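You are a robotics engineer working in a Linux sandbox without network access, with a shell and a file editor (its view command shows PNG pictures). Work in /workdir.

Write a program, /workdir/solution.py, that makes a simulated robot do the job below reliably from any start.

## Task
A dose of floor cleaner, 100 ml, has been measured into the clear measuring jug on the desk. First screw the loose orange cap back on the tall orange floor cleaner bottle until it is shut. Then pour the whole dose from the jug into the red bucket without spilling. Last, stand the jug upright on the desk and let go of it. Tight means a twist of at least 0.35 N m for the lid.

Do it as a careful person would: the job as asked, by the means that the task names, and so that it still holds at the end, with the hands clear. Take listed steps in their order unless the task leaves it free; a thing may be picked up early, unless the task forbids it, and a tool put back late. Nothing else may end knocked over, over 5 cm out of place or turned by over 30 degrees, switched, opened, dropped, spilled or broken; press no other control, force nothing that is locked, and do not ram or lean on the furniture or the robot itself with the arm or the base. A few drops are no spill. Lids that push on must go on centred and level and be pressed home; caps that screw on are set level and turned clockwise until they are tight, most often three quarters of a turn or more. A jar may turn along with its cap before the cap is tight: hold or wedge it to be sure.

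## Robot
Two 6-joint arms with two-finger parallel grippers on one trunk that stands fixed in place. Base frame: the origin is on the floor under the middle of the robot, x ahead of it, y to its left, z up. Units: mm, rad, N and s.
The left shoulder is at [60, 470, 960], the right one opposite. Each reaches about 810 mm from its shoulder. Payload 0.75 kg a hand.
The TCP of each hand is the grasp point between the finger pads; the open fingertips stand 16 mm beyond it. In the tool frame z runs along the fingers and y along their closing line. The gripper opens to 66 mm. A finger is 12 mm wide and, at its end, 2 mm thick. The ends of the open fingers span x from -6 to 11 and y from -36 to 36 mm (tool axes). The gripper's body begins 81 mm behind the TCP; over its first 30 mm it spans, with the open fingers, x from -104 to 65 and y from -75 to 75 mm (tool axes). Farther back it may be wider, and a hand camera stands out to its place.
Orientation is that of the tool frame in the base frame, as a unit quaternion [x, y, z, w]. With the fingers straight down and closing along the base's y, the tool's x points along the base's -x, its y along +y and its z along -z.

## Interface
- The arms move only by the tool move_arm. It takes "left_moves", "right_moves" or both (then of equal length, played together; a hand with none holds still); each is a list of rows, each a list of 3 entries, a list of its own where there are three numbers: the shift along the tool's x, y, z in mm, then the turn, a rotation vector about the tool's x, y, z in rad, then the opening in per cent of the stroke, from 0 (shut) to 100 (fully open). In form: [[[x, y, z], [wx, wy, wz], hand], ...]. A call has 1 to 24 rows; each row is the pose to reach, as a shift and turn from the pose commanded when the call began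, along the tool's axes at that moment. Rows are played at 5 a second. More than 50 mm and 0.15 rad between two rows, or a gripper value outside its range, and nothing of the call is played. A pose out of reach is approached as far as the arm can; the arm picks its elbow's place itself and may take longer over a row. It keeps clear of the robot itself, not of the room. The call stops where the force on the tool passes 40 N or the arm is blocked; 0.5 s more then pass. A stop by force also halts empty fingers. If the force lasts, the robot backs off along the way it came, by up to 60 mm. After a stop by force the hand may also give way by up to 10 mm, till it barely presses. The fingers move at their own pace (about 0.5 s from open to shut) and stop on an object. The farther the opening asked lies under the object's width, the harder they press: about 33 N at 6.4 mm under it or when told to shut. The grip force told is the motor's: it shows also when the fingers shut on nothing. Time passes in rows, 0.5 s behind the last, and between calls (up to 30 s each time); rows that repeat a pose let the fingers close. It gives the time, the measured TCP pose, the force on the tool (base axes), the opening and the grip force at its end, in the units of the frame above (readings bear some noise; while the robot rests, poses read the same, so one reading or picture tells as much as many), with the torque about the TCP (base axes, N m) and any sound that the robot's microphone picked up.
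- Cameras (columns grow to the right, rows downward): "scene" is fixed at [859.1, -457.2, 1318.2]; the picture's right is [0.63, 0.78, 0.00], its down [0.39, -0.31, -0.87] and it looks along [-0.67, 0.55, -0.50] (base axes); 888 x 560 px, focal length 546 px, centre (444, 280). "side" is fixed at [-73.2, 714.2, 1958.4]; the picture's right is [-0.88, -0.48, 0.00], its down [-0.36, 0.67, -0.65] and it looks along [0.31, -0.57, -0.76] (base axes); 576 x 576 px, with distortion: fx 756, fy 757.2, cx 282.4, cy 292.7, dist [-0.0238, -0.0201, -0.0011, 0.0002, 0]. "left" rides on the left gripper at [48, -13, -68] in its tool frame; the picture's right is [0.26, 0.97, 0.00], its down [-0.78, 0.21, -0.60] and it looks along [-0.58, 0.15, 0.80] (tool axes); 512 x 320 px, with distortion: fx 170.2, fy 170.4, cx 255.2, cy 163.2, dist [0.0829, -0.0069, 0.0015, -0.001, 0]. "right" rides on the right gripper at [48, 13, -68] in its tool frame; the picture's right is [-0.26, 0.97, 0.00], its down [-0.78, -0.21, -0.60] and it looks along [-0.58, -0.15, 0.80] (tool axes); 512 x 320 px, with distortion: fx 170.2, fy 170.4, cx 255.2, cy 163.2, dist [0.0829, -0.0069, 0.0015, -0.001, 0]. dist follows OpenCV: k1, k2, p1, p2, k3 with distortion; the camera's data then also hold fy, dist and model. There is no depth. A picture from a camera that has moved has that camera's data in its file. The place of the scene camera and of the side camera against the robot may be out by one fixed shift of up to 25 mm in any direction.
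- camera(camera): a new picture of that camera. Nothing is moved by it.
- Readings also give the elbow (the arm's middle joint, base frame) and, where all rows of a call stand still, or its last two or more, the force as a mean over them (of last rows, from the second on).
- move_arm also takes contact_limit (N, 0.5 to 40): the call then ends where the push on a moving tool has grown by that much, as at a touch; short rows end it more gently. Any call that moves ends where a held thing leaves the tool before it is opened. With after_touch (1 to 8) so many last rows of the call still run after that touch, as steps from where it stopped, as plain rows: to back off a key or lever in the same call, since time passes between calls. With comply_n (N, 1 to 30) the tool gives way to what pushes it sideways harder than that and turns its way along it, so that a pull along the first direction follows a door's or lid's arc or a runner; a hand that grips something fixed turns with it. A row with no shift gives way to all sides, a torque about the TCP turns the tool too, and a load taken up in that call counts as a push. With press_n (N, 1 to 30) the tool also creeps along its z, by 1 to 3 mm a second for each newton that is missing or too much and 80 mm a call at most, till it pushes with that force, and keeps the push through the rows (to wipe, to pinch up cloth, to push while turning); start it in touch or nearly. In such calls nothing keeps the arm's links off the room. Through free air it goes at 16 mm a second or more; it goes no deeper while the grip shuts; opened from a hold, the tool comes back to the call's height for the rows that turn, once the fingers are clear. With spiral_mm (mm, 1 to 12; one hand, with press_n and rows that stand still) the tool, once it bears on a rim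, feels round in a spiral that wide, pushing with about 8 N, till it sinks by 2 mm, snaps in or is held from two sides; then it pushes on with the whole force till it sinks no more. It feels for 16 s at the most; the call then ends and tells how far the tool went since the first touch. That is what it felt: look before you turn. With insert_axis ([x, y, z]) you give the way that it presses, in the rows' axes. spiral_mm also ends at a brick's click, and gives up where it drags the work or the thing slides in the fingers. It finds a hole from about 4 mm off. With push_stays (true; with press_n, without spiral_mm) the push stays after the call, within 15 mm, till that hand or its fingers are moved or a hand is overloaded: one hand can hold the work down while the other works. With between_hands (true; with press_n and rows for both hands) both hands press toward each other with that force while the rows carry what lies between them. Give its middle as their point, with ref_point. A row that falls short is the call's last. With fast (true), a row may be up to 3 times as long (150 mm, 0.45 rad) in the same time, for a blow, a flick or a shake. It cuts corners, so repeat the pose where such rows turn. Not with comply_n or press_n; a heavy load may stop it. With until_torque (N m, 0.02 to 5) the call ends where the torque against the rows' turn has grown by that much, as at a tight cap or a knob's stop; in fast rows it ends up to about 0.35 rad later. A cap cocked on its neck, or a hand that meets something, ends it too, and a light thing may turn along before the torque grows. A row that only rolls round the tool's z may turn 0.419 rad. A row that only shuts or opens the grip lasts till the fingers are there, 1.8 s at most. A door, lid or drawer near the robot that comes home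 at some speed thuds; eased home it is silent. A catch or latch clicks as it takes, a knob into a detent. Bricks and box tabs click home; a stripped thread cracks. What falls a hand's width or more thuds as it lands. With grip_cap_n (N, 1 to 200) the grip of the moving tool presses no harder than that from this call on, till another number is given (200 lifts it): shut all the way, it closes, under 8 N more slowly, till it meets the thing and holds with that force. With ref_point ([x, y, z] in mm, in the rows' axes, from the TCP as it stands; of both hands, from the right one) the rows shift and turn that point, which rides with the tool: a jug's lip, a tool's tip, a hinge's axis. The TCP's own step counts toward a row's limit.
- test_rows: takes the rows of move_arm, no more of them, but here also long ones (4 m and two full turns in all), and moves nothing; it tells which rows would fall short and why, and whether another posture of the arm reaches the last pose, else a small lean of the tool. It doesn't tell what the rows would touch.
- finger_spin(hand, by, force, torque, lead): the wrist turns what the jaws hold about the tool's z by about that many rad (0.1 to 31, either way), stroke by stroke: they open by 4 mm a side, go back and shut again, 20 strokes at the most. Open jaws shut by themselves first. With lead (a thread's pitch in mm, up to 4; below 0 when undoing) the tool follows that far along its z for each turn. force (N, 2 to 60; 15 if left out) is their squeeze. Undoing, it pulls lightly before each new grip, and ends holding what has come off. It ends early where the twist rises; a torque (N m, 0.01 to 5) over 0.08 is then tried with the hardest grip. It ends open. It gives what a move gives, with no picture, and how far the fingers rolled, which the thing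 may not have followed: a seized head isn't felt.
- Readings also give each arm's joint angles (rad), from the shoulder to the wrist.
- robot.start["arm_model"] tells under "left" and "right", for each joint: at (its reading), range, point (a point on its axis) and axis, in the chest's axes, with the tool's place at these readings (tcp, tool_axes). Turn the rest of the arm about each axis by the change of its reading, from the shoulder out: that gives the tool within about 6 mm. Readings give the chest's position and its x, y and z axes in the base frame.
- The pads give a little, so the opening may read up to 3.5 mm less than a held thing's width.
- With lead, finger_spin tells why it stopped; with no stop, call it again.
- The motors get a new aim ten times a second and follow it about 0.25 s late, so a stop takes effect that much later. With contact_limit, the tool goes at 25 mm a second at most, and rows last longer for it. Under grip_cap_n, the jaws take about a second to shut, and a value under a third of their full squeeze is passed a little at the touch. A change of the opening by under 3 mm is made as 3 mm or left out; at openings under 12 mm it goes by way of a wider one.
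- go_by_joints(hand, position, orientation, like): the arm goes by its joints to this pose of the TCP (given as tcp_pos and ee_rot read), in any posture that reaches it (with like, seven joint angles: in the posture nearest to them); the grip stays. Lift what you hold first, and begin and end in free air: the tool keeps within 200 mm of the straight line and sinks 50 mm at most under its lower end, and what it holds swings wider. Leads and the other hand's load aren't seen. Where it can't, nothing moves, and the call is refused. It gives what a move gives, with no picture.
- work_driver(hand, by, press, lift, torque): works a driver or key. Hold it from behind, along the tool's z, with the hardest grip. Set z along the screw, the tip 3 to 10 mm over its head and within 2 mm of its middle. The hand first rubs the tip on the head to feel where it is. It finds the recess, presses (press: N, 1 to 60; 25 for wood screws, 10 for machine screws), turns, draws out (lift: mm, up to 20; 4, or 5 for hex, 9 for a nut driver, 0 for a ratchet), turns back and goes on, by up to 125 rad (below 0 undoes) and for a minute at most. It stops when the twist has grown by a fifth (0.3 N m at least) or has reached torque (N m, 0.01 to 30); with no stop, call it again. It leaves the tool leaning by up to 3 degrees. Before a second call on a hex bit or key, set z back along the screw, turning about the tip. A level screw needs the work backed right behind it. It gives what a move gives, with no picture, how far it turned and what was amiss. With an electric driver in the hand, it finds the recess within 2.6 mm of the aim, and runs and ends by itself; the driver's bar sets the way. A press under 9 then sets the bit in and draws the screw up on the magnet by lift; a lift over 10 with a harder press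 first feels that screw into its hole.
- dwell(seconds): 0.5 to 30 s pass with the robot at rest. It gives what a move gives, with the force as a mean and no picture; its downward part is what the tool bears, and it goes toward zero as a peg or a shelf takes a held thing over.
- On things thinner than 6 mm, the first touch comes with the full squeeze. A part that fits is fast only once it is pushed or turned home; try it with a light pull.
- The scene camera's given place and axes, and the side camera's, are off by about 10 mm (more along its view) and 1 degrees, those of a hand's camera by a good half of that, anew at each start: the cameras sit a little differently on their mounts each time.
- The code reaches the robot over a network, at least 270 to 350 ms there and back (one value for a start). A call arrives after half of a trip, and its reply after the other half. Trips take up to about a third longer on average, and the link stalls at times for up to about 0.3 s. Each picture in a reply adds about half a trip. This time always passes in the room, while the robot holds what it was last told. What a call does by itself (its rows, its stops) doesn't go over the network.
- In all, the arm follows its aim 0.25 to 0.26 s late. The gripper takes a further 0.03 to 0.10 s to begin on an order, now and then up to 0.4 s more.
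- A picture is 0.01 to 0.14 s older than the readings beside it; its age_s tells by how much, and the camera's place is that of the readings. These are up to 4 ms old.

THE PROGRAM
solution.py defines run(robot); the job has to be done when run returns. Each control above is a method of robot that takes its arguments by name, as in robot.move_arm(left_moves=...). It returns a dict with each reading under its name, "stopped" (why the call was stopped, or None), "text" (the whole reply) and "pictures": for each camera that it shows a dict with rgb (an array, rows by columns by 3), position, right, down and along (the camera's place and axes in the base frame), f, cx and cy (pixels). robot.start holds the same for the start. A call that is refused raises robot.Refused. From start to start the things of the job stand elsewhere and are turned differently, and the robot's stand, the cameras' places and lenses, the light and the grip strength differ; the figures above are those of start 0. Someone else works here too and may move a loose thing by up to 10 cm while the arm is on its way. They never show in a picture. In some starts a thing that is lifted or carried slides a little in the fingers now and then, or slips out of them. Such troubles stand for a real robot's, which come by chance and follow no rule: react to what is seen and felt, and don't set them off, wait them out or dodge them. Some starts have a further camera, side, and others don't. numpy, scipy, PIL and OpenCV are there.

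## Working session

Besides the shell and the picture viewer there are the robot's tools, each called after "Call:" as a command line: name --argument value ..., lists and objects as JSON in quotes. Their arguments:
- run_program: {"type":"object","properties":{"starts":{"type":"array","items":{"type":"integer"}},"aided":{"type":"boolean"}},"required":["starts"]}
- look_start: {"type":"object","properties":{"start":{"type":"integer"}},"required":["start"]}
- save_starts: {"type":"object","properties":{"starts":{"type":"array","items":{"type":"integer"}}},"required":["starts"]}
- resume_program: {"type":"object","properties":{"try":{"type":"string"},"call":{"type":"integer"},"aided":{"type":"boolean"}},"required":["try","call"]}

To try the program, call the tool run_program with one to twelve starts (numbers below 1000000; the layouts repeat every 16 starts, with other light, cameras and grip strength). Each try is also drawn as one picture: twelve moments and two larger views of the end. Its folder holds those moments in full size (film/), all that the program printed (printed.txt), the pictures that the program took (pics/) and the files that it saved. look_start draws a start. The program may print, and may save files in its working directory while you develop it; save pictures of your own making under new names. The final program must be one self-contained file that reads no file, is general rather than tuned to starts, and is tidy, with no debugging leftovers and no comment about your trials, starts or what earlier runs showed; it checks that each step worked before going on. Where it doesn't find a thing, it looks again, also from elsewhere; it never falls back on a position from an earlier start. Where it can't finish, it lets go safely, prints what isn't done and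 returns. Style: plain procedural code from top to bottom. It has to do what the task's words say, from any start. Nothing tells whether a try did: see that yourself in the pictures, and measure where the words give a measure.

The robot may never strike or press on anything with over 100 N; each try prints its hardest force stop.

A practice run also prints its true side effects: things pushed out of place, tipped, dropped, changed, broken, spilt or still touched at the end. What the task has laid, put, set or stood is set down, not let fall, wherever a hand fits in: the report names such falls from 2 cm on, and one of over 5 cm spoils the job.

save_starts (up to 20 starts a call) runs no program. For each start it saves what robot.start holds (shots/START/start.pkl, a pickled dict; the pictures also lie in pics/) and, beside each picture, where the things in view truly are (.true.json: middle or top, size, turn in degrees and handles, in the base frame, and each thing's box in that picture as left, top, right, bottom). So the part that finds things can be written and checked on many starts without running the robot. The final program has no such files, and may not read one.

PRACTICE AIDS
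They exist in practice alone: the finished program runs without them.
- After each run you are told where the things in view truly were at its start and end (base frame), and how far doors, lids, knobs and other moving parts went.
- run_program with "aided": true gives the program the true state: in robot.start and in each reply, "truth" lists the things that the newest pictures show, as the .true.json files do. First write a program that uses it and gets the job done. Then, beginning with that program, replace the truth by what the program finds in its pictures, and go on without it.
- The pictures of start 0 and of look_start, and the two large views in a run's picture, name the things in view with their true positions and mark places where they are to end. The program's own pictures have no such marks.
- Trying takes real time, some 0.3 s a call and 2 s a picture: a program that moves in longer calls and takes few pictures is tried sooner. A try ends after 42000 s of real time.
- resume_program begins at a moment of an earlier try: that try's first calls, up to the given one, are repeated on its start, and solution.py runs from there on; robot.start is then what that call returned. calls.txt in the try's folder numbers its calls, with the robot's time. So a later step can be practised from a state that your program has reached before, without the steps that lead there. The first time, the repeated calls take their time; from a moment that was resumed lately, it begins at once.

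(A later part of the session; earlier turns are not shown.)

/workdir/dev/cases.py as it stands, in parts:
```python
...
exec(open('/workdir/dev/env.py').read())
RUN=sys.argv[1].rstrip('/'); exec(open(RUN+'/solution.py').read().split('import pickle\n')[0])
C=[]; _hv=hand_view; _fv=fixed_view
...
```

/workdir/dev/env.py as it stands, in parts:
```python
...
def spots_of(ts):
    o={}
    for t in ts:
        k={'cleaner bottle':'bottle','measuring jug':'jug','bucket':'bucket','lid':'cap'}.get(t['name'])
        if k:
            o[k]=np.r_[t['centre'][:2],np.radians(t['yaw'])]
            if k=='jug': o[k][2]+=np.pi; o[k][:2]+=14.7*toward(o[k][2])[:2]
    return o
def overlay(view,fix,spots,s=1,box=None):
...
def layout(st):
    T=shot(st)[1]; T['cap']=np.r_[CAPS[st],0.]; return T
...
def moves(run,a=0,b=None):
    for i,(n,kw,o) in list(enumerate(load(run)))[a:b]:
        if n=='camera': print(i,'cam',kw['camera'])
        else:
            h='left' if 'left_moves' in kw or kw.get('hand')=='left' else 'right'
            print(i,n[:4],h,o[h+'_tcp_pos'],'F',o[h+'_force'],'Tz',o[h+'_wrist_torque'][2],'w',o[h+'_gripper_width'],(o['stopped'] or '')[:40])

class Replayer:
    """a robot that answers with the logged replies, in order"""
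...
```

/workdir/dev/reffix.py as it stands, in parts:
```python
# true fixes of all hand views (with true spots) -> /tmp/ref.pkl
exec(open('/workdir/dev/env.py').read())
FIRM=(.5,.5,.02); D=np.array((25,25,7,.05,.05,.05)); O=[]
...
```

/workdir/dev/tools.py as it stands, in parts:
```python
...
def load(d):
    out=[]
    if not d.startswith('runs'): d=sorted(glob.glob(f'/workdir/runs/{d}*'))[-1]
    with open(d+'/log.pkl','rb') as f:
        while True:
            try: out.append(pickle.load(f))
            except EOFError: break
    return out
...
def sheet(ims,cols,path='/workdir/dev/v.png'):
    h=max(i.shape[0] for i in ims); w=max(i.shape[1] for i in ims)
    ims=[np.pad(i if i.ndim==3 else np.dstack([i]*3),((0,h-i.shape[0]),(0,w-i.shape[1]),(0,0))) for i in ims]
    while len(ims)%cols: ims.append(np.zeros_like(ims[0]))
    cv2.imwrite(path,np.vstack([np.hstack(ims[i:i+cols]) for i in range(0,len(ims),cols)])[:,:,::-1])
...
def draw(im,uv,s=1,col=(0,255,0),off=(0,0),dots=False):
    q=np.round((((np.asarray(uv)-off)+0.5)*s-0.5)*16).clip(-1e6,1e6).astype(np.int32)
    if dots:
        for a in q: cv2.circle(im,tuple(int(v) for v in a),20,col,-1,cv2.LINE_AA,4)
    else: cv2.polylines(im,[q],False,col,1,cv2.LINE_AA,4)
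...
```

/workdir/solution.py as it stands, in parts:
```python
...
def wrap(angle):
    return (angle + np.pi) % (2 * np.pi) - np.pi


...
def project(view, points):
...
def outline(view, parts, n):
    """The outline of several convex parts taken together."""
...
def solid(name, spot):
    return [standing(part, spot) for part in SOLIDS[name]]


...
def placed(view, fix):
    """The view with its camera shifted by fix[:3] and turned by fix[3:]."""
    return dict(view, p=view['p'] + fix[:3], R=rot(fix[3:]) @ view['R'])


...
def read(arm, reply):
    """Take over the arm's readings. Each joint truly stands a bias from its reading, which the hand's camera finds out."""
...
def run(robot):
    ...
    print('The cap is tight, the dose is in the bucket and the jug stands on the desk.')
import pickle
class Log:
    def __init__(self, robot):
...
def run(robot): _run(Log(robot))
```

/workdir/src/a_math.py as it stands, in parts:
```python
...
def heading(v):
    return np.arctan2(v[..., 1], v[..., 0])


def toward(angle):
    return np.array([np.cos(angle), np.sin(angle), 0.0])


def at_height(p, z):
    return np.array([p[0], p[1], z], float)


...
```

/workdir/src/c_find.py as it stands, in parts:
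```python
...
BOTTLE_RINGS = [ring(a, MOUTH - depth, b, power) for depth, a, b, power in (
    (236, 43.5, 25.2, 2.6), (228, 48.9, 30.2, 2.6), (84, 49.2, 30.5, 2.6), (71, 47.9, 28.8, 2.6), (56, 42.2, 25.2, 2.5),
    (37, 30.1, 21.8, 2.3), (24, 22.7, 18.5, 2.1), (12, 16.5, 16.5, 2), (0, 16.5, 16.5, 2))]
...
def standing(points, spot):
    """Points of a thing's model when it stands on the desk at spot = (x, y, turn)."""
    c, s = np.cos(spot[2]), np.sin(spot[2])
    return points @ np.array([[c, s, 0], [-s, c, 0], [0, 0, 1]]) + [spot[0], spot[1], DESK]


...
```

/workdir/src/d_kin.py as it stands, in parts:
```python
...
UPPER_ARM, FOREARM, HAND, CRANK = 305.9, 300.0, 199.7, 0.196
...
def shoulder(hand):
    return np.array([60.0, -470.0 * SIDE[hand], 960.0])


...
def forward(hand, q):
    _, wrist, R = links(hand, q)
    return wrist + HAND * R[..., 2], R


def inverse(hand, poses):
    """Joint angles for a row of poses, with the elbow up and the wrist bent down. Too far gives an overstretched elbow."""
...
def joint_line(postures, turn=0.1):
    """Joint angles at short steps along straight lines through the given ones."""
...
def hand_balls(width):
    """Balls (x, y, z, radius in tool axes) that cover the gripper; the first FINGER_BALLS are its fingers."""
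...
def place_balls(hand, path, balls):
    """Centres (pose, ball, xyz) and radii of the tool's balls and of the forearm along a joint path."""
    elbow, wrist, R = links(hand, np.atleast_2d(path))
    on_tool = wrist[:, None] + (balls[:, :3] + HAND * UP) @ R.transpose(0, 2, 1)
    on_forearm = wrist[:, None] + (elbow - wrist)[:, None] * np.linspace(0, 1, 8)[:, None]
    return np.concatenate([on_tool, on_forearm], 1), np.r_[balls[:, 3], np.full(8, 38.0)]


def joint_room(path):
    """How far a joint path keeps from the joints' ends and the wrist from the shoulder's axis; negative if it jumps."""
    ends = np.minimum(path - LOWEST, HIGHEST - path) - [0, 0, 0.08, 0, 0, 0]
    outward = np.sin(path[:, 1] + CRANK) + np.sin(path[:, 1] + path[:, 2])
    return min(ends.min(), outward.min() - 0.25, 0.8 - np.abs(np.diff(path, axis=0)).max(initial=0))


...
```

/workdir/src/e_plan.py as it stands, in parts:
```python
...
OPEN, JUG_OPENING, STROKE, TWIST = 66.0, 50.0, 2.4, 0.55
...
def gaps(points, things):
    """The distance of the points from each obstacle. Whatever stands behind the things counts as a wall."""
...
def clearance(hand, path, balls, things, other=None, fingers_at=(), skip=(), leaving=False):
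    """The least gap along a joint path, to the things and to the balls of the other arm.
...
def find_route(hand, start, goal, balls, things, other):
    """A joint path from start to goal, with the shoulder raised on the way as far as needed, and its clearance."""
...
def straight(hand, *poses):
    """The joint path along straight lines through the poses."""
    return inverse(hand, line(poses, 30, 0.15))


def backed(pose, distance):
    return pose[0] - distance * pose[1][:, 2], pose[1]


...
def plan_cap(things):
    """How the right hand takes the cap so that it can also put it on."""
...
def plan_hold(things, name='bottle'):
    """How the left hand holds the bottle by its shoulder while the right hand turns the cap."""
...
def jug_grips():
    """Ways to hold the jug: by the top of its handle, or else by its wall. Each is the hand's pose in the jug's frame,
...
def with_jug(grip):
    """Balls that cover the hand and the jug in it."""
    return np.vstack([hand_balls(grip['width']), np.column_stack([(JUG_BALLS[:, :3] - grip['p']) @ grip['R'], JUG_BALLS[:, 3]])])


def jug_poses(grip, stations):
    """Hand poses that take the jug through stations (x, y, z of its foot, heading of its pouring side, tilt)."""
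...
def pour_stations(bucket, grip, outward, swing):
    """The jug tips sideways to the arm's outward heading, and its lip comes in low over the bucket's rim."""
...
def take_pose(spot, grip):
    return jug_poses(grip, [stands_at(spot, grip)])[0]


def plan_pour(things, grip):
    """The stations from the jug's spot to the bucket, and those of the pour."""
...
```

Call:
run_program --starts '[2,5]' --aided true

```text
start 2: the program ran to its end; ended at 578 s after 298 calls; force stops 2, the hardest at 40 N; side effects: none; picture: runs/033_start2/film.png
truly, at the start (base frame, mm): cleaner bottle middle [465.0, -48.0, 854.0], turned 180.0 degrees; measuring jug middle [429.0, 66.0, 802.0], turned 4.0 degrees; bucket middle [450.0, 290.0, 862.0], turned -90.0 degrees; office desk top [450.0, 130.0, 730.0], turned -90.0 degrees; bucket handle middle [326.0, 290.0, 968.0], turned to 93.0 degrees (shut 93.0, open -93.0); keyboard mail key middle [478.0, -476.0, 746.0], slid to -0.0 (shut 0.0, open 2.0)
truly, at the end (base frame, mm): cleaner bottle middle [427.0, -49.0, 854.0], turned 172.0 degrees; measuring jug middle [429.0, 66.0, 802.0], turned 4.0 degrees; bucket middle [450.0, 290.0, 862.0], turned -90.0 degrees; office desk top [450.0, 130.0, 730.0], turned -90.0 degrees; bucket handle middle [326.0, 290.0, 968.0], turned to 93.0 degrees (shut 93.0, open -93.0)
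truly, parts that move: bucket handle turns from 93 (shut) to -93 (open) degrees: 93 at the start, 93 to 93 on the way, 93 at the end; keyboard mail key slides from 0 (shut) to 2 (open) mm: -0 at the start, -0 to -0 on the way, -0 at the end; printer scan key slides from 0 (shut) to 2 (open) mm: -0 at the start, -0 to -0 on the way, -0 at the end; printer copy key slides from 0 (shut) to 2 (open) mm: -0 at the start, -0 to -0 on the way, -0 at the end; keyboard space key slides from 0 (shut) to 2 (open) mm: -0 at the start, -0 to -0 on the way, -0 at the end; printer power key slides from 0 (shut) to 2 (open) mm: -0 at the start, -0 to -0 on the way, -0 at the end; keyboard z key slides from 0 (shut) to 2 (open) mm: -0 at the start, -0 to -0 on the way, -0 at the end; ink hatch turns from 0 (shut) to 95 (open) degrees: -0 at the start, -0 to -0 on the way, -0 at the end
 bottle#24 w32.8; !29 the force on the tool ; !30 the force on the tool ; f8; cap#65 w37.7; f12 u16 s-1 z986 t25; f9 u1 s1 z973 t0; hook True #112
 2.40Trouble in screwing the cap tight: the fingers missed the cap.
The left arm is not clear yet: there is no clear way for the left arm.
 2.40 0.32!Trouble in pouring the dose: there is no room to take the jug and pour.
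Trouble in pouring the dose: there is no room to take the jug and pour.
Trouble in pouring the dose: there is no room to take the jug and pour.
Trouble in pouring the dose: there is no room to take the jug and pour.
Not done: pouring the dose; standing the jug on the desk

start 5: the program ran to its end; ended at 403 s after 202 calls; force stops 0; side effects: none; picture: runs/033_start5/film.png
truly, at the start (base frame, mm): cleaner bottle middle [423.0, -118.0, 854.0], turned -34.0 degrees; measuring jug middle [471.0, 32.0, 802.0], turned -7.0 degrees; bucket middle [398.0, 248.0, 862.0], turned -179.0 degrees; office desk top [400.0, 80.0, 730.0], turned -90.0 degrees; bucket handle middle [396.0, 372.0, 968.0], turned to 93.0 degrees (shut 93.0, open -93.0); keyboard print key middle [431.0, -474.0, 746.0], slid to -0.0 (shut 0.0, open 2.0); keyboard mail key middle [428.0, -526.0, 746.0], slid to -0.0 (shut 0.0, open 2.0); keyboard save key middle [435.0, -422.0, 746.0], slid to -0.0 (shut 0.0, open 2.0); keyboard m key middle [457.0, -477.0, 746.0], slid to -0.0 (shut 0.0, open 2.0); keyboard n key middle [458.0, -458.0, 746.0], slid to -0.0 (shut 0.0, open 2.0); keyboard back key middle [455.0, -506.0, 746.0], slid to -0.0 (shut 0.0, open 2.0); keyboard b key middle [460.0, -439.0, 746.0], slid to -0.0 (shut 0.0, open 2.0); keyboard enter key middle [453.0, -534.0, 746.0], slid to -0.0 (shut 0.0, open 2.0); keyboard v key middle [461.0, -420.0, 746.0], slid to -0.0 (shut 0.0, open 2.0); keyboard space key middle [438.0, -370.0, 746.0], slid to -0.0 (shut 0.0, open 2.0); keyboard c key middle [462.0, -401.0, 746.0], slid to -0.0 (shut 0.0, open 2.0)
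truly, at the end (base frame, mm): cleaner bottle middle [423.0, -116.0, 854.0], turned -48.0 degrees; measuring jug middle [469.0, 34.0, 802.0], turned -5.0 degrees; bucket middle [398.0, 248.0, 862.0], turned -179.0 degrees; office desk top [400.0, 80.0, 730.0], turned -90.0 degrees; bucket handle middle [396.0, 372.0, 968.0], turned to 93.0 degrees (shut 93.0, open -93.0); lid middle [423.0, -116.0, 970.0], turned -55.0 degrees
truly, parts that move: bucket handle turns from 93 (shut) to -93 (open) degrees: 93 at the start, 93 to 93 on the way, 93 at the end; keyboard print key slides from 0 (shut) to 2 (open) mm: -0 at the start, -0 to -0 on the way, -0 at the end; keyboard mail key slides from 0 (shut) to 2 (open) mm: -0 at the start, -0 to -0 on the way, -0 at the end; keyboard save key slides from 0 (shut) to 2 (open) mm: -0 at the start, -0 to -0 on the way, -0 at the end; keyboard m key slides from 0 (shut) to 2 (open) mm: -0 at the start, -0 to -0 on the way, -0 at the end; keyboard n key slides from 0 (shut) to 2 (open) mm: -0 at the start, -0 to -0 on the way, -0 at the end; keyboard back key slides from 0 (shut) to 2 (open) mm: -0 at the start, -0 to -0 on the way, -0 at the end; keyboard b key slides from 0 (shut) to 2 (open) mm: -0 at the start, -0 to -0 on the way, -0 at the end
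 cap#22 w37.9; f17 u17 s2 z986 t26; f10 u1 s1 z973 t0; hook True #61
 2.39 2.40 0.29!The left arm is not clear yet: there is no clear way for the left arm.
 jug#165 w2.9; blue 0.57; blue 0.43; f8;The cap is tight, the dose is in the bucket and the jug stands on the desk.
```

```bash
cd /workdir; cat > dev/trace.py <<'E'
# usage: trace.py RUN 'python code' : replays a run through its own code (NEW=1: current src) after exec-ing the hook code
exec(open('/workdir/dev/env.py').read())
RUN=sys.argv[1].rstrip('/')
if not os.environ.get('NEW'): exec(open(RUN+'/solution.py').read().split('import pickle\n')[0])
RB=Replayer(RUN)
def T():
    for n,kw,o in RB.L[RB.n::-1]:
        if n!='refused' and o.get('truth'): 
            t=spots_of(o['truth']); t['shut']=t.get('bottle'); return t
def looks(a=0,b=1e9,show=False):
    global look,find_things
    _l,_f=look,find_things
    def find_things(view,known,wanted,doubt):
        r=_f(view,known,wanted,doubt); LAST[:]=[view,known,r]; return r
    def look(arm,needed=None,wanted=(),adrift=1.0):
        try: return _l(arm,needed,wanted,adrift)
        finally:
            view,known,(f,_,s)=LAST; t=T()
            if a<=RB.n<=b:
                print(RB.n,arm['hand'][0],needed or '','fix',f[:3].round().astype(int),(f[3:]*1e3).round().astype(int),'b',(arm['bias']*1e3).round().astype(int),' '.join(n[:3]+(str((arm['things'][n]-t[n])[:2].round().astype(int)) if t.get(n) is not None else '')+('%.2f'%wrap(arm['things'][n][2]-t[n][2]) if n=='jug' and n in t else '') for n in s))
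                im=overlay(view,f,s); w=placed(view,f)
                for n in known:
                    if n not in s: draw(im,project(w,outline(w,solid(n,known[n]),30)[0]),1,(255,0,255),dots=True)
                cv2.putText(im,str(RB.n),(4,310),0,.7,(255,255,0),2); IMS.append(im)
            if RB.n>=b: raise StopIteration('past')
LAST=[]; IMS=[]
exec(sys.argv[2])
import io,contextlib
try: run(RB)
except (StopIteration,RuntimeError) as e: print('end:',e)
if IMS: sheet(IMS[-12:],3)
E
python3 dev/trace.py runs/033_start2 "
looks(0,240)
_fr=find_route
def find_route(hand,start,goal,balls,things,other):
    g,p=_fr(hand,start,goal,balls,things,other)
    if g<3:
        print('ROUTE',RB.n,hand,g,start,goal); pickle.dump((hand,start,goal,balls,things,other),open('/tmp/route.pkl','wb'))
    return g,p
_pj=plan_jug
def plan_jug(t): pickle.dump(t,open('/tmp/pj.pkl','wb')); return _pj(t)
"; python3 -c "
exec(open('/workdir/dev/env.py').read()); moves('runs/033_start2',138,156)"
```

```text
6 r  fix [ 5 21 -5] [ 31 -14  34] b [ 14   6   4  13 -43 -18] buc[-2 -1] bot[-3 -1] jug[-4 -2]-0.00 cap[-2  0]
8 r  fix [2 0 0] [-2  6 -2] b [ 10   8   3  18 -39 -20] buc[-3 -2] bot[-6 -2] jug[-5 -2]-0.00 cap[-4  0]
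13 r bottle fix [ 1 -1 -3] [-9  6 -2] b [  7  16   1  17 -34 -21] buc[-3 -3] bot[-5  2] jug[-6 -3]-0.00
18 r bottle fix [0 0 1] [3 3 0] b [  6  14   0  21 -32 -22] bot[-6  2] jug[-6 -4]0.01
48 r  fix [ 2 14  0] [  9 -11   7] b [  7  13  -2  19 -43 -27] buc[ 2 -2] bot[ 1 -1] jug[ 0 -2]-0.02 cap[2 0]
50 r  fix [3 0 0] [ 0  5 -4] b [  4  15  -2  23 -41 -26] buc[ 0 -2] bot[-3 -1] jug[-2 -1]-0.02 cap[-2  0]
54 r cap fix [ 0 -1  1] [ 1 -1 -1] b [  3  11   1  24 -42 -28] cap[-1  3]
59 r cap fix [0 0 1] [ 2 -1 -1] b [  3   7   2  24 -42 -27] cap[0 4]
71 r bottle fix [ 0 -2  0] [-2  5 -7] b [  1   5   4  28 -36 -25] bot[-1  2] jug[0 2]-0.02
120 r  fix [ 6 15 -2] [  1 -17   4] b [  2   5   9  17 -52 -31] buc[ 1 -4] shu[ 2 -3] jug[ 1 -4]-0.02
122 r  fix [ 2 -1  0] [-1  3 -4] b [ -1   6   9  19 -51 -30] buc[ 0 -3] shu[ 0 -3] jug[-1 -3]-0.01
125 l  fix [-1 -1 -4] [ -3  27 -26] b [ -5   7   6  30  -3 -27] buc[-3 -2] shu[ 1 -3] jug[-1 -4]-0.02
127 l  fix [0 0 0] [-2  3  5] b [ -6   8   6  33  -3 -21] buc[-2 -5] shu[0 0] jug[-3 -4]-0.03
131 l shut fix [6 2 3] [17 -3 13] b [-17   5   6  32   0 -42] shu[-5  0] jug[-6 -2]-0.03
136 l shut fix [-1  0  1] [ 3 -4 -1] b [-16   4   6  29   3 -44] shu[-4  0] jug[-5 -2]-0.03
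144 r shut fix [-4  1  2] [-2  5  4] b [  6   2  10  21 -42 -25] buc[-2 -3] shu[0 1] jug[-3 -2]-0.03
149 r shut fix [ 1 -1  0] [ 0 -1 -2] b [  3   1  10  21 -43 -27] buc[-2  0] shu[-1  2]
Trouble in screwing the cap tight: the fingers missed the cap.
ROUTE 167 left -2.125059578717128 [ 1.4   0.94  1.22 -1.67  1.43 -0.99] [ 0.16 -0.48  1.65 -0.    1.97  0.16]
The left arm is not clear yet: there is no clear way for the left arm.
181 r  fix [ 4 15 -1] [ 4 -9  3] b [  4   2  12  17 -54 -29] buc[ 1 -2] shu[ 1 -2] jug[ 0 -2]-0.01
183 r  fix [2 0 0] [-2  5 -4] b [  1   3  11  20 -50 -28] buc[-1 -3] shu[-2 -3] jug[-2 -3]-0.01
186 l  fix [-1 -2  0] [-5  0 -7] b [-14   6   5  33  -2 -47] buc[-2 -2] shu[-2 -1] jug[-3 -3]-0.01
188 l  fix [ 0 -1 -1] [-2  5  5] b [-14   7   5  37  -2 -42] buc[ 0 -4] shu[-3  1] jug[-4 -3]-0.03
192 l shut fix [1 1 4] [ 0 -7  5] b [-17   3   5  33   3 -47] shu[-5  0] jug[-5 -2]-0.03
196 l shut fix [0 0 1] [ 2  0 -1] b [-17   1   5  33   3 -49] shu[-4  0] jug[-4 -2]-0.03
203 r shut fix [-3 -1  2] [-2  5 -3] b [  4  -1  11  21 -42 -23] buc[-1 -1] shu[-1  1] jug[-3 -1]-0.03
208 r shut fix [-1  0  1] [-1 -1  2] b [  5  -2  12  20 -41 -24] buc[0 0] shu[1 2]
ROUTE 232 left 0.8831476591218639 [ 1.39  0.94  1.23 -1.68  1.43 -0.98] [ 0.16 -0.48  1.65 -0.    1.97  0.16]
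end: past
138 move left [400.1, -55.7, 941.6] F [-3.0, 18.3, 5.1] Tz -0.41 w 66.0 
139 move left [410.6, -57.8, 939.8] F [-7.3, 19.2, 5.5] Tz 0.42 w 66.0 
140 move left [411.3, -58.6, 940.2] F [-4.8, 15.4, 5.1] Tz 0.06 w 42.0 
141 move right [420.1, -193.7, 1150.9] F [-17.4, -14.5, -15.5] Tz -0.08 w 65.7 
142 move right [402.3, -47.1, 1075.9] F [-4.6, -5.5, 0.7] Tz -0.05 w 65.7 
143 cam scene
144 cam right
145 move right [423.4, -56.3, 1032.7] F [2.3, 3.3, 8.5] Tz -0.07 w 65.7 
146 move right [424.1, -56.7, 1028.3] F [-15.3, -16.7, -8.0] Tz 0.03 w 65.7 
147 move right [425.5, -56.6, 1027.0] F [5.1, 6.0, 6.7] Tz -0.01 w 65.7 
148 move right [424.2, -56.3, 1024.4] F [-9.9, -12.3, -6.4] Tz 0.02 w 65.7 
149 cam right
150 move right [426.2, -55.4, 994.5] F [-5.2, -6.7, -0.7] Tz 0.07 w 65.7 
151 move right [424.4, -54.2, 998.1] F [-2.9, -3.6, 0.5] Tz -0.03 w 65.7 
152 move right [425.3, -51.5, 975.2] F [11.0, 12.5, -0.4] Tz -0.05 w 65.7 
153 move right [423.0, -52.5, 984.9] F [-1.5, -2.7, -0.8] Tz -0.03 w 65.7 
154 move right [423.0, -55.1, 980.0] F [12.5, 16.6, 0.5] Tz 0.03 w 65.7 
155 move right [423.5, -54.4, 980.9] F [-8.5, -8.8, -8.5] Tz 0.04 w 65.7 
```

```bash
cd /workdir && python3 - <<'E'
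exec(open('/workdir/dev/env.py').read())
for r,a,b in (('033_start2',155,166),('033_start2',212,232),('033_start5',103,130)):
  L=load('runs/'+r); print(r)
  for i in range(a,b):
    n,kw,o=L[i]
    if n=='move_arm' and 'right_moves' in kw:
        t={t['name']:t for t in o.get('truth') or []}
        print(i,len(kw['right_moves']),o['right_tcp_pos'],np.round(o['right_force']).astype(int),np.delete(o['right_joint angles'],2)[[2,5]],o['right_gripper_width'],o['left_gripper_width'],(o['stopped'] or '')[:20],t.get('lid',{}).get('centre'))
E
```

```text
033_start2
155 2 [423.5, -54.4, 980.9] [-8 -9 -8] [ 0.42 -1.18] 65.7 41.9  [425.0, -49.0, 973.0]
156 2 [424.2, -54.1, 982.2] [-4 -7 -9] [ 0.42 -1.18] 65.7 41.9  [425.0, -49.0, 973.0]
157 4 [424.8, -54.3, 984.7] [19 21  6] [ 0.42 -1.18] 38.0 41.9  [424.0, -50.0, 973.0]
158 24 [427.4, -55.4, 985.2] [-14 -20 -10] [0.37 1.22] 38.0 41.9  [424.0, -49.0, 973.0]
159 4 [427.6, -55.6, 984.3] [-3 -2 -3] [0.37 1.22] 55.9 41.9  [424.0, -49.0, 971.0]
160 24 [422.6, -54.3, 992.0] [-2 -2 -6] [ 0.37 -1.08] 55.9 41.9  [425.0, -49.0, 971.0]
161 2 [422.0, -55.1, 992.0] [15 15  5] [ 0.37 -1.18] 55.9 41.9  [425.0, -48.0, 971.0]
162 2 [423.7, -53.6, 990.8] [12 16  8] [ 0.38 -1.18] 55.9 41.9  [425.0, -48.0, 971.0]
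163 2 [423.6, -53.6, 982.6] [18 21  7] [ 0.43 -1.18] 55.9 41.9  [425.0, -48.0, 971.0]
164 2 [428.8, -49.7, 1006.1] [ -9 -10  -2] [ 0.27 -1.18] 55.9 41.9  [425.0, -48.0, 971.0]
165 4 [429.6, -48.8, 1001.0] [ 9 11  8] [ 0.29 -1.18] 0.0 41.9  [426.0, -48.0, 971.0]
033_start2
212 2 [427.7, -55.0, 996.4] [-1 -2 -8] [ 0.33 -1.18] 65.8 41.3  [428.0, -49.0, 971.0]
213 5 [428.3, -55.4, 982.2] [-12 -14  -4] [ 0.37 -1.18] 65.8 41.3  [428.0, -49.0, 971.0]
214 2 [428.8, -55.2, 978.9] [-10 -12  -5] [ 0.35 -1.18] 65.8 41.3  [428.0, -49.0, 971.0]
215 2 [431.6, -59.6, 982.1] [18 21  4] [ 0.39 -1.19] 65.8 41.3  [428.0, -50.0, 971.0]
216 2 [428.0, -56.1, 984.5] [-15 -18  -8] [ 0.37 -1.18] 65.8 41.3  [428.0, -50.0, 971.0]
217 2 [429.7, -57.4, 987.3] [-18 -19  -8] [ 0.36 -1.18] 65.8 41.3  [428.0, -50.0, 971.0]
218 4 [429.7, -57.1, 987.6] [-10 -11   1] [ 0.34 -1.19] 38.4 41.3  [428.0, -49.0, 971.0]
219 24 [426.2, -51.7, 985.5] [-3  1  4] [0.34 1.18] 37.7 41.3  [431.0, -48.0, 970.0]
220 4 [429.9, -55.3, 985.0] [6 6 5] [0.35 1.22] 55.6 41.3  [430.0, -49.0, 970.0]
221 24 [431.7, -56.5, 986.9] [15 17  4] [ 0.34 -1.18] 55.6 41.3  [429.0, -49.0, 970.0]
222 1 [430.7, -55.7, 986.4] [ 2  1 -4] [ 0.35 -1.18] 55.6 41.3  [429.0, -49.0, 970.0]
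223 2 [427.8, -55.5, 982.6] [22 24  6] [ 0.39 -1.18] 55.6 41.3  [429.0, -49.0, 970.0]
224 2 [429.0, -56.4, 987.2] [3 4 6] [ 0.35 -1.18] 55.6 41.3  [429.0, -49.0, 970.0]
225 2 [430.3, -57.7, 977.5] [23 25  5] [ 0.39 -1.18] 55.6 41.3  [429.0, -49.0, 970.0]
226 4 [430.6, -57.5, 977.8] [7 8 1] [ 0.39 -1.18] 38.4 41.3  [428.0, -50.0, 970.0]
227 24 [429.2, -56.9, 978.6] [3 6 3] [ 0.36 -0.86] 37.8 41.3 stopped in row 5 (ri [427.0, -49.0, 970.0]
228 4 [429.2, -57.0, 978.5] [3 5 2] [ 0.37 -0.86] 55.8 41.1  [427.0, -49.0, 970.0]
229 4 [428.2, -55.8, 984.3] [-16 -16  -6] [ 0.34 -0.86] 65.8 41.1  [427.0, -49.0, 970.0]
230 5 [429.8, -57.6, 1050.3] [-2 -2 -9] [ 0.34 -0.89] 65.8 41.1  [427.0, -49.0, 970.0]
033_start5
103 2 [425.8, -120.9, 995.9] [10  9  1] [ 0.99 -1.2 ] 65.9 41.3  [425.0, -119.0, 973.0]
104 4 [425.6, -118.9, 987.2] [17 17  6] [ 1.02 -1.19] 65.9 41.3  [425.0, -120.0, 973.0]
105 2 [426.4, -120.1, 985.4] [4 4 7] [ 1.03 -1.19] 65.9 41.3  [425.0, -120.0, 973.0]
106 2 [427.1, -121.5, 982.6] [5 5 7] [ 1.04 -1.19] 65.9 41.3  [425.0, -120.0, 973.0]
107 2 [426.2, -120.5, 982.9] [-17 -17  -8] [ 1.03 -1.19] 65.9 41.3  [425.0, -120.0, 973.0]
108 2 [426.7, -120.8, 983.2] [-18 -16  -8] [ 1.03 -1.2 ] 65.9 41.3  [425.0, -120.0, 973.0]
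109 4 [426.7, -120.7, 983.4] [-16 -14  -1] [ 1.03 -1.2 ] 38.0 41.3  [425.0, -119.0, 973.0]
110 24 [426.3, -118.4, 982.0] [-20 -17  -3] [1.02 1.19] 38.0 41.3  [427.0, -119.0, 971.0]
111 4 [426.2, -118.2, 982.0] [0 0 0] [1.02 1.19] 56.0 41.3  [426.0, -119.0, 971.0]
112 24 [426.6, -120.0, 981.2] [12 12  2] [ 1.03 -1.19] 56.0 41.2  [426.0, -119.0, 971.0]
113 1 [426.7, -119.7, 981.3] [15 17  3] [ 1.03 -1.19] 56.0 41.2  [425.0, -120.0, 971.0]
114 2 [426.1, -121.0, 984.0] [18 18  3] [ 1.03 -1.19] 56.0 41.2  [425.0, -120.0, 971.0]
115 4 [425.0, -121.9, 984.3] [-1 -2 -4] [ 1.03 -1.19] 37.9 41.3  [424.0, -121.0, 971.0]
116 24 [421.4, -119.6, 983.1] [ 1  2 -1] [1.04 1.16] 37.8 40.8  [422.0, -120.0, 970.0]
117 4 [423.3, -121.2, 983.4] [ 6  7 -3] [1.04 1.2 ] 55.8 40.8  [422.0, -120.0, 970.0]
118 24 [427.4, -120.0, 983.3] [-18 -16  -6] [ 1.02 -1.19] 55.8 40.8  [422.0, -119.0, 970.0]
119 1 [427.5, -119.8, 983.5] [-15 -14  -5] [ 1.02 -1.19] 55.8 40.8  [422.0, -119.0, 970.0]
120 2 [427.7, -120.2, 981.9] [15 15  4] [ 1.03 -1.19] 55.8 40.8  [422.0, -119.0, 970.0]
121 2 [425.5, -121.9, 984.1] [11 10 -2] [ 1.03 -1.19] 55.8 40.8  [422.0, -119.0, 970.0]
122 2 [424.8, -121.3, 984.3] [13 13  2] [ 1.03 -1.19] 55.8 40.8  [422.0, -119.0, 970.0]
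123 4 [425.3, -120.8, 984.4] [16 15  3] [ 1.03 -1.19] 38.1 40.8  [423.0, -118.0, 970.0]
124 24 [424.1, -120.3, 984.5] [-1 -1  0] [ 1.04 -0.89] 37.8 41.7 stopped in row 4 (ri [423.0, -116.0, 970.0]
125 4 [424.0, -120.2, 984.5] [ 0  0 -1] [ 1.04 -0.9 ] 55.8 41.7  [423.0, -116.0, 970.0]
126 4 [423.9, -120.2, 984.4] [4 3 3] [ 1.04 -0.9 ] 65.8 41.7  [423.0, -116.0, 970.0]
127 4 [423.6, -120.6, 1054.5] [-20 -21 -14] [ 0.71 -0.9 ] 65.8 41.7  [423.0, -116.0, 970.0]
```

```bash
cd /workdir && python3 dev/trace.py runs/033_start2 "
_p=play
def play(arm,aims,**k):
    q=arm['q'].copy(); a=arm['aim'].copy(); r=_p(arm,aims,**k); m=lambda x:(x[[0,1,2,4]]*1e3).round().astype(int)
    if 150<=RB.n<=165 or 211<=RB.n<=226: print(RB.n,'daim',m(arm['aim']-a),'dq',m(arm['q']-q),'lag',m(arm['aim']-arm['q']),'want',m(G[0]-q),'bend %.2f'%(arm['aim'][2]-arm['bias'][2]-CRANK))
    if RB.n>226: raise StopIteration
    return r
_f=follow; G=[0]
def follow(arm,path,*a,**k): G[0]=path[-1]; return _f(arm,path,*a,**k)
"
```

```text
150 daim [  2  66 -15  19] dq [ -4 101 -92  58] lag [ 7  6 -2 10] want [  2  67 -34  28] bend 0.04
151 daim [  6 -34  58 -30] dq [  4   0 -14   7] lag [  9 -29  69 -28] want [  6 -34  58 -30] bend 0.10
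152 daim [   2  -69  151 -102] dq [   3  -71  223 -142] lag [  8 -27  -2  12] want [   2  -69  181 -102] bend 0.25
153 daim [  0  34 -42  40] dq [  2  10 -56  47] lag [ 6 -2 11  5] want [ -1   2 -42  40] bend 0.20
154 daim [ -8 -32  14  -7] dq [ -3 -14  46 -19] lag [  1 -20 -21  17] want [-3 -8 14 -7] bend 0.22
155 daim [  0  24 -32  12] dq [ -2   5 -13   5] lag [  3  -1 -41  24] want [  0   6 -32  12] bend 0.19
156 daim [  7   1 -19   7] dq [ 0  0 -5 -3] lag [ 10   0 -55  34] want [  2   1 -19   7] bend 0.17
157 daim [0 0 0 0] dq [ 0 -5  0 -2] lag [ 10   5 -55  36] want [  2   1 -14  10] bend 0.17
159 daim [0 0 0 0] dq [0 1 0 0] lag [ 12 -26   8  -1] want [  4 -19  35 -16] bend 0.18
161 daim [  2 -13   5  18] dq [  7 -15   6  12] lag [  7 -24   7   5] want [  4 -20  35 -16] bend 0.19
162 daim [ -9  -5  29 -28] dq [ -2  -2   6 -15] lag [  0 -27  30  -8] want [ -3  -5  29 -28] bend 0.21
163 daim [  0  -3  23 -13] dq [ -1 -11  49 -32] lag [  1 -19   4  11] want [ -1  -3  23 -13] bend 0.24
164 daim [  0  27 -85  19] dq [  -2   42 -164   61] lag [  3 -34  82 -31] want [  0   8 -26  19] bend 0.15
165 daim [0 0 0 0] dq [  2  -3  23 -15] lag [  1 -31  59 -16] want [  2 -34 138 -42] bend 0.15
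Trouble in screwing the cap tight: the fingers missed the cap.
The left arm is not clear yet: there is no clear way for the left arm.
211 daim [  0 -34  53 -30] dq [ -4   2  30 -18] lag [  5 -15 -12  14] want [ -1 -20  26 -14] bend 0.13
212 daim [  7 -22 -27  16] dq [  6 -19  -9   6] lag [  6 -18 -30  24] want [  3 -22  -4   4] bend 0.10
213 daim [ -6  40  55 -29] dq [  0   3  44 -23] lag [ -1  19 -19  17] want [ -3   2  37 -19] bend 0.16
214 daim [ -3   0 -18  10] dq [ -2  18 -25  14] lag [ -1   1 -12  13] want [-3 -1 -7  4] bend 0.14
215 daim [  0 -38  18 -10] dq [ -9 -25  38 -19] lag [  8 -12 -32  22] want [ -1 -19  18 -10] bend 0.16
216 daim [  8  37 -20   9] dq [ 11   2 -13   5] lag [  5  24 -39  26] want [  8   6 -20   9] bend 0.14
217 daim [-9  4 -7  4] dq [ -6   2 -13   9] lag [  2  26 -33  21] want [-3  4 -7  4] bend 0.13
218 daim [0 0 0 0] dq [  0   8 -17   8] lag [  2  18 -16  13] want [ 3  2  6 -5] bend 0.13
220 daim [0 0 0 0] dq [-7  0  2 -1] lag [ 0  7 -1 10] want [ -6 -10  23  -6] bend 0.15
222 daim [  6 -28 -10   5] dq [-2 -2  0  0] lag [  8 -19 -11  15] want [  1 -10  21  -5] bend 0.14
223 daim [ 3 -8 21 -5] dq [  6 -16  41 -18] lag [  5 -11 -31  28] want [ 3 -8 21 -5] bend 0.16
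224 daim [ -6  45 -22  13] dq [ -2  14 -41  25] lag [  1  20 -13  16] want [ -3   8 -20  13] bend 0.14
225 daim [  0 -37  21 -12] dq [ -4  -7  47 -27] lag [  5 -10 -39  31] want [ -1  -6  21 -12] bend 0.16
226 daim [0 0 0 0] dq [ 0  4 -7  2] lag [  5 -14 -32  29] want [  3   1 -26  15] bend 0.16
end: 
```

```bash
cd /workdir && cat > /tmp/l.py <<'E'
exec(open('/workdir/dev/env.py').read())
for st in range(16):
    T=layout(st); print(st,'spare %.0f'%(605.9-np.linalg.norm(at_height(T['bottle'],982+HAND)-shoulder('right'))),{k:(v*[1,1,57.3]).round().astype(int).tolist() for k,v in T.items()})
T=layout(2)
for L in (44,66):
  for a in range(180,316,15):
    sh=L*toward(np.radians(a)); M=dict(T,bottle=T['bottle']+sh)
    body=np.vstack([standing(BOTTLE_RINGS[k][::4],M['bottle']) for k in (1,3)]); ar=gaps(body,T)
    N={k:v for k,v in M.items() if k!='cap'}
    gj=max(min(clearance('left',straight('left',backed(take_pose(N['jug'],g),110),take_pose(N['jug'],g)),hand_balls(JUG_OPENING),N,fingers_at=('jug',)),30) for g in jug_grips())
    print(L,a,'spare %.0f'%(605.9-np.linalg.norm(at_height(M['bottle'],982+HAND)-shoulder('right'))),'around %.0f'%min(ar[n].min() for n in ('cap','jug','bucket','background')),'hold %.0f cap %.0f jug %.0f'%(plan_hold(M)[0],plan_cap(M)[0],gj))
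E
python3 /tmp/l.py
```

```text
0 spare 69 {'bottle': [425, -145, -51], 'jug': [360, -10, 360], 'bucket': [421, 210, 99], 'cap': [320, -230, 0]}
1 spare 67 {'bottle': [357, -79, 162], 'jug': [360, 40, 360], 'bucket': [414, 252, -179], 'cap': [320, -180, 0]}
2 spare -20 {'bottle': [465, -48, 180], 'jug': [414, 65, 184], 'bucket': [450, 290, -90], 'cap': [370, -130, 0]}
3 spare 49 {'bottle': [430, -118, 137], 'jug': [401, 39, 4], 'bucket': [412, 258, -88], 'cap': [320, -180, 0]}
4 spare -10 {'bottle': [487, -86, -52], 'jug': [410, 90, 360], 'bucket': [450, 290, -90], 'cap': [370, -130, 0]}
5 spare 54 {'bottle': [423, -118, -34], 'jug': [456, 34, 173], 'bucket': [398, 248, -179], 'cap': [320, -180, 0]}
6 spare 67 {'bottle': [424, -141, -47], 'jug': [317, -101, 0], 'bucket': [372, 221, 180], 'cap': [270, -230, 0]}
7 spare 15 {'bottle': [442, -78, -29], 'jug': [364, 67, 189], 'bucket': [400, 290, -90], 'cap': [320, -130, 0]}
8 spare 23 {'bottle': [438, -85, -111], 'jug': [360, 90, 360], 'bucket': [396, 310, -97], 'cap': [320, -130, 0]}
9 spare 162 {'bottle': [351, -219, 68], 'jug': [317, -33, 353], 'bucket': [350, 190, -90], 'cap': [270, -230, 0]}
10 spare 41 {'bottle': [446, -123, -101], 'jug': [360, 40, 360], 'bucket': [400, 240, -90], 'cap': [320, -180, 0]}
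11 spare 37 {'bottle': [459, -130, 97], 'jug': [336, 1, 181], 'bucket': [400, 240, -90], 'cap': [320, -180, 0]}
12 spare -4 {'bottle': [539, -165, 63], 'jug': [410, 40, 360], 'bucket': [450, 240, -90], 'cap': [370, -180, 0]}
13 spare 126 {'bottle': [386, -197, -141], 'jug': [310, -10, 360], 'bucket': [340, 200, 5], 'cap': [270, -230, 0]}
14 spare 4 {'bottle': [447, -66, 139], 'jug': [360, 90, 360], 'bucket': [406, 298, -87], 'cap': [320, -130, 0]}
15 spare 83 {'bottle': [413, -154, 56], 'jug': [360, 40, 360], 'bucket': [400, 240, -90], 'cap': [320, -180, 0]}
44 180 spare 8 around 31 hold -inf cap 22 jug 17
44 195 spare 15 around 30 hold 25 cap 13 jug 21
44 210 spare 20 around 22 hold 25 cap 5 jug 21
44 225 spare 21 around 18 hold 25 cap -14 jug 24
44 240 spare 20 around 20 hold 24 cap -10 jug 25
44 255 spare 16 around 26 hold 24 cap 11 jug 25
44 270 spare 9 around 35 hold 24 cap 19 jug 25
44 285 spare 0 around 45 hold -inf cap 30 jug 25
44 300 spare -10 around 57 hold -inf cap 29 jug 25
44 315 spare -20 around 55 hold -inf cap 31 jug 25
66 180 spare 21 around 31 hold 23 cap 17 jug 17
66 195 spare 32 around 17 hold 23 cap -11 jug 17
66 210 spare 39 around 4 hold 21 cap -28 jug 21
66 225 spare 42 around -4 hold 23 cap -27 jug 25
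66 240 spare 40 around 0 hold 24 cap -22 jug 25
66 255 spare 33 around 11 hold 24 cap -19 jug 25
66 270 spare 23 around 28 hold 24 cap 12 jug 25
66 285 spare 10 around 45 hold 24 cap 28 jug 25
66 300 spare -6 around 53 hold -inf cap 31 jug 25
66 315 spare -22 around 39 hold -inf cap 33 jug 25
```

```bash
cd /workdir && cat > /tmp/l.py <<'E'
exec(open('/workdir/dev/env.py').read())
T=pickle.load(open('/tmp/pj.pkl','rb')); print(T)
def detail(hand,path,balls,things,other=None):
    c,r=place_balls(hand,path,balls); o={n:(g-r) for n,g in gaps(c,things).items()}
    return {n:(round(g.min()),)+tuple(int(i) for i in np.unravel_index(g.argmin(),g.shape)) for n,g in o.items() if g.min()<15},round(joint_room(path),2)
for g in jug_grips():
    path=straight('left',backed(take_pose(T['jug'],g),110),take_pose(T['jug'],g)); gap=clearance('left',path,hand_balls(JUG_OPENING),T,fingers_at=('jug',))
    if gap>0:
        gp,_,pl=plan_pour(T,g); print(round(np.degrees(g['pours'])),g['R'][:,1].round(1),'%.2f'%g['R'][2,0],'%.0f %.0f'%(gap,gp),pl and detail('left',inverse('left',jug_poses(g,pl[0])+jug_poses(g,pl[1])),with_jug(g),{k:v for k,v in T.items() if k!='jug'}))
hand,start,goal,balls,things,other=pickle.load(open('/tmp/route.pkl','rb')); g,p=find_route(hand,start,goal,balls,things,other); print(g,detail(hand,p,balls,things),detail(hand,p[:1],balls,things),len(p))
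E
python3 /tmp/l.py
```

```text
Traceback (most recent call last):
  File "/tmp/l.py", line 2, in <module>
    T=pickle.load(open('/tmp/pj.pkl','rb')); print(T)
                  ~~~~^^^^^^^^^^^^^^^^^^^^
FileNotFoundError: [Errno 2] No such file or directory: '/tmp/pj.pkl'
```

```bash
cd /workdir && python3 dev/trace.py runs/033_start2 "
def plan_jug(t): pickle.dump(t,open('/tmp/pj.pkl','wb')); raise StopIteration
" >/dev/null; python3 /tmp/l.py
```

```text
{'bucket': array([449.81, 283.53,   0.12]), 'shut': array([423.11, -49.79,  -0.17]), 'jug': array([409.96,  60.33,  -3.11])}
138 [-0.7  0.7  0.1] 0.22 14 -32 ({'bucket': (-38, 16, 53)}, np.float64(0.1))
-138 [ 0.7  0.7 -0.1] 0.22 15 -7 ({'bucket': (-7, 40, 29)}, np.float64(0.1))
0.8831476591218639 ({'shut': (1, 4, 1)}, np.float64(0.04)) ({}, np.float64(0.29)) 47
```

```bash
cd /workdir && cat >> /tmp/l.py <<'E'
for first,last in ((0, 0), (0.25, 0), (0.5, 0), (0.5, 0.5), (0.8, 0.8)):
    p=joint_line([start, start - [0, first, 0, 0, 0, 0], goal - [0, last, 0, 0, 0, 0], goal]); print(first,last,len(p),clearance(hand,p,balls,things,other,leaving=True),detail(hand,p,balls,things))
print(start,forward('left',start)[0],things)
g=[g for g in jug_grips() if round(np.degrees(g['pours']))==-138 and g['R'][2,0]>.1][0]
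rest={k:v for k,v in T.items() if k!='jug'}; ow=heading(at_height(T['bucket'],0)-shoulder('left'))
for sw in (1,1.15,-1):
    P=inverse('left',jug_poses(g,pour_stations(T['bucket'],g,ow,sw))); print(sw,len(P),detail('left',P,with_jug(g),rest))
gp,_,pl=plan_pour(T,g); print(np.array(pl[0]),len(jug_poses(g,pl[0])))
E
python3 /tmp/l.py | tail -14
```

```text
0.8831476591218639 ({'shut': (1, 4, 1)}, np.float64(0.04)) ({}, np.float64(0.29)) 47
0 0 41 -3.4329534675438786 ({'bucket': (-3, 10, 2), 'shut': (1, 4, 1)}, np.float64(0.23))
0.25 0 42 -21.15702860788177 ({}, np.float64(0.23))
0.5 0 44 -15.806553365047318 ({}, np.float64(0.23))
0.5 0.5 57 -131.28834242414942 ({}, np.float64(-0.33))
0.8 0.8 65 -306.2452207555604 ({}, np.float64(-0.77))
[ 1.39  0.94  1.23 -1.68  1.43 -0.98] [352.45 -48.11 925.22] {'bucket': array([449.99, 290.37,   0.23]), 'shut': array([428.6 , -46.87,   0.02]), 'jug': array([411.86,  63.98,  -3.1 ])}
1 19 ({'bucket': (14, 3, 53)}, np.float64(-5.46))
1.15 21 ({'bucket': (10, 3, 53)}, np.float64(-5.38))
-1 19 ({}, np.float64(0.12))
[[ 409.96   60.33  755.      0.76    0.  ]
 [ 359.96  110.33  840.      0.76    0.  ]
 [ 359.96  110.33 1025.      0.76    0.  ]
 [ 429.69  541.63  997.91    4.7     0.61]] 49
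```

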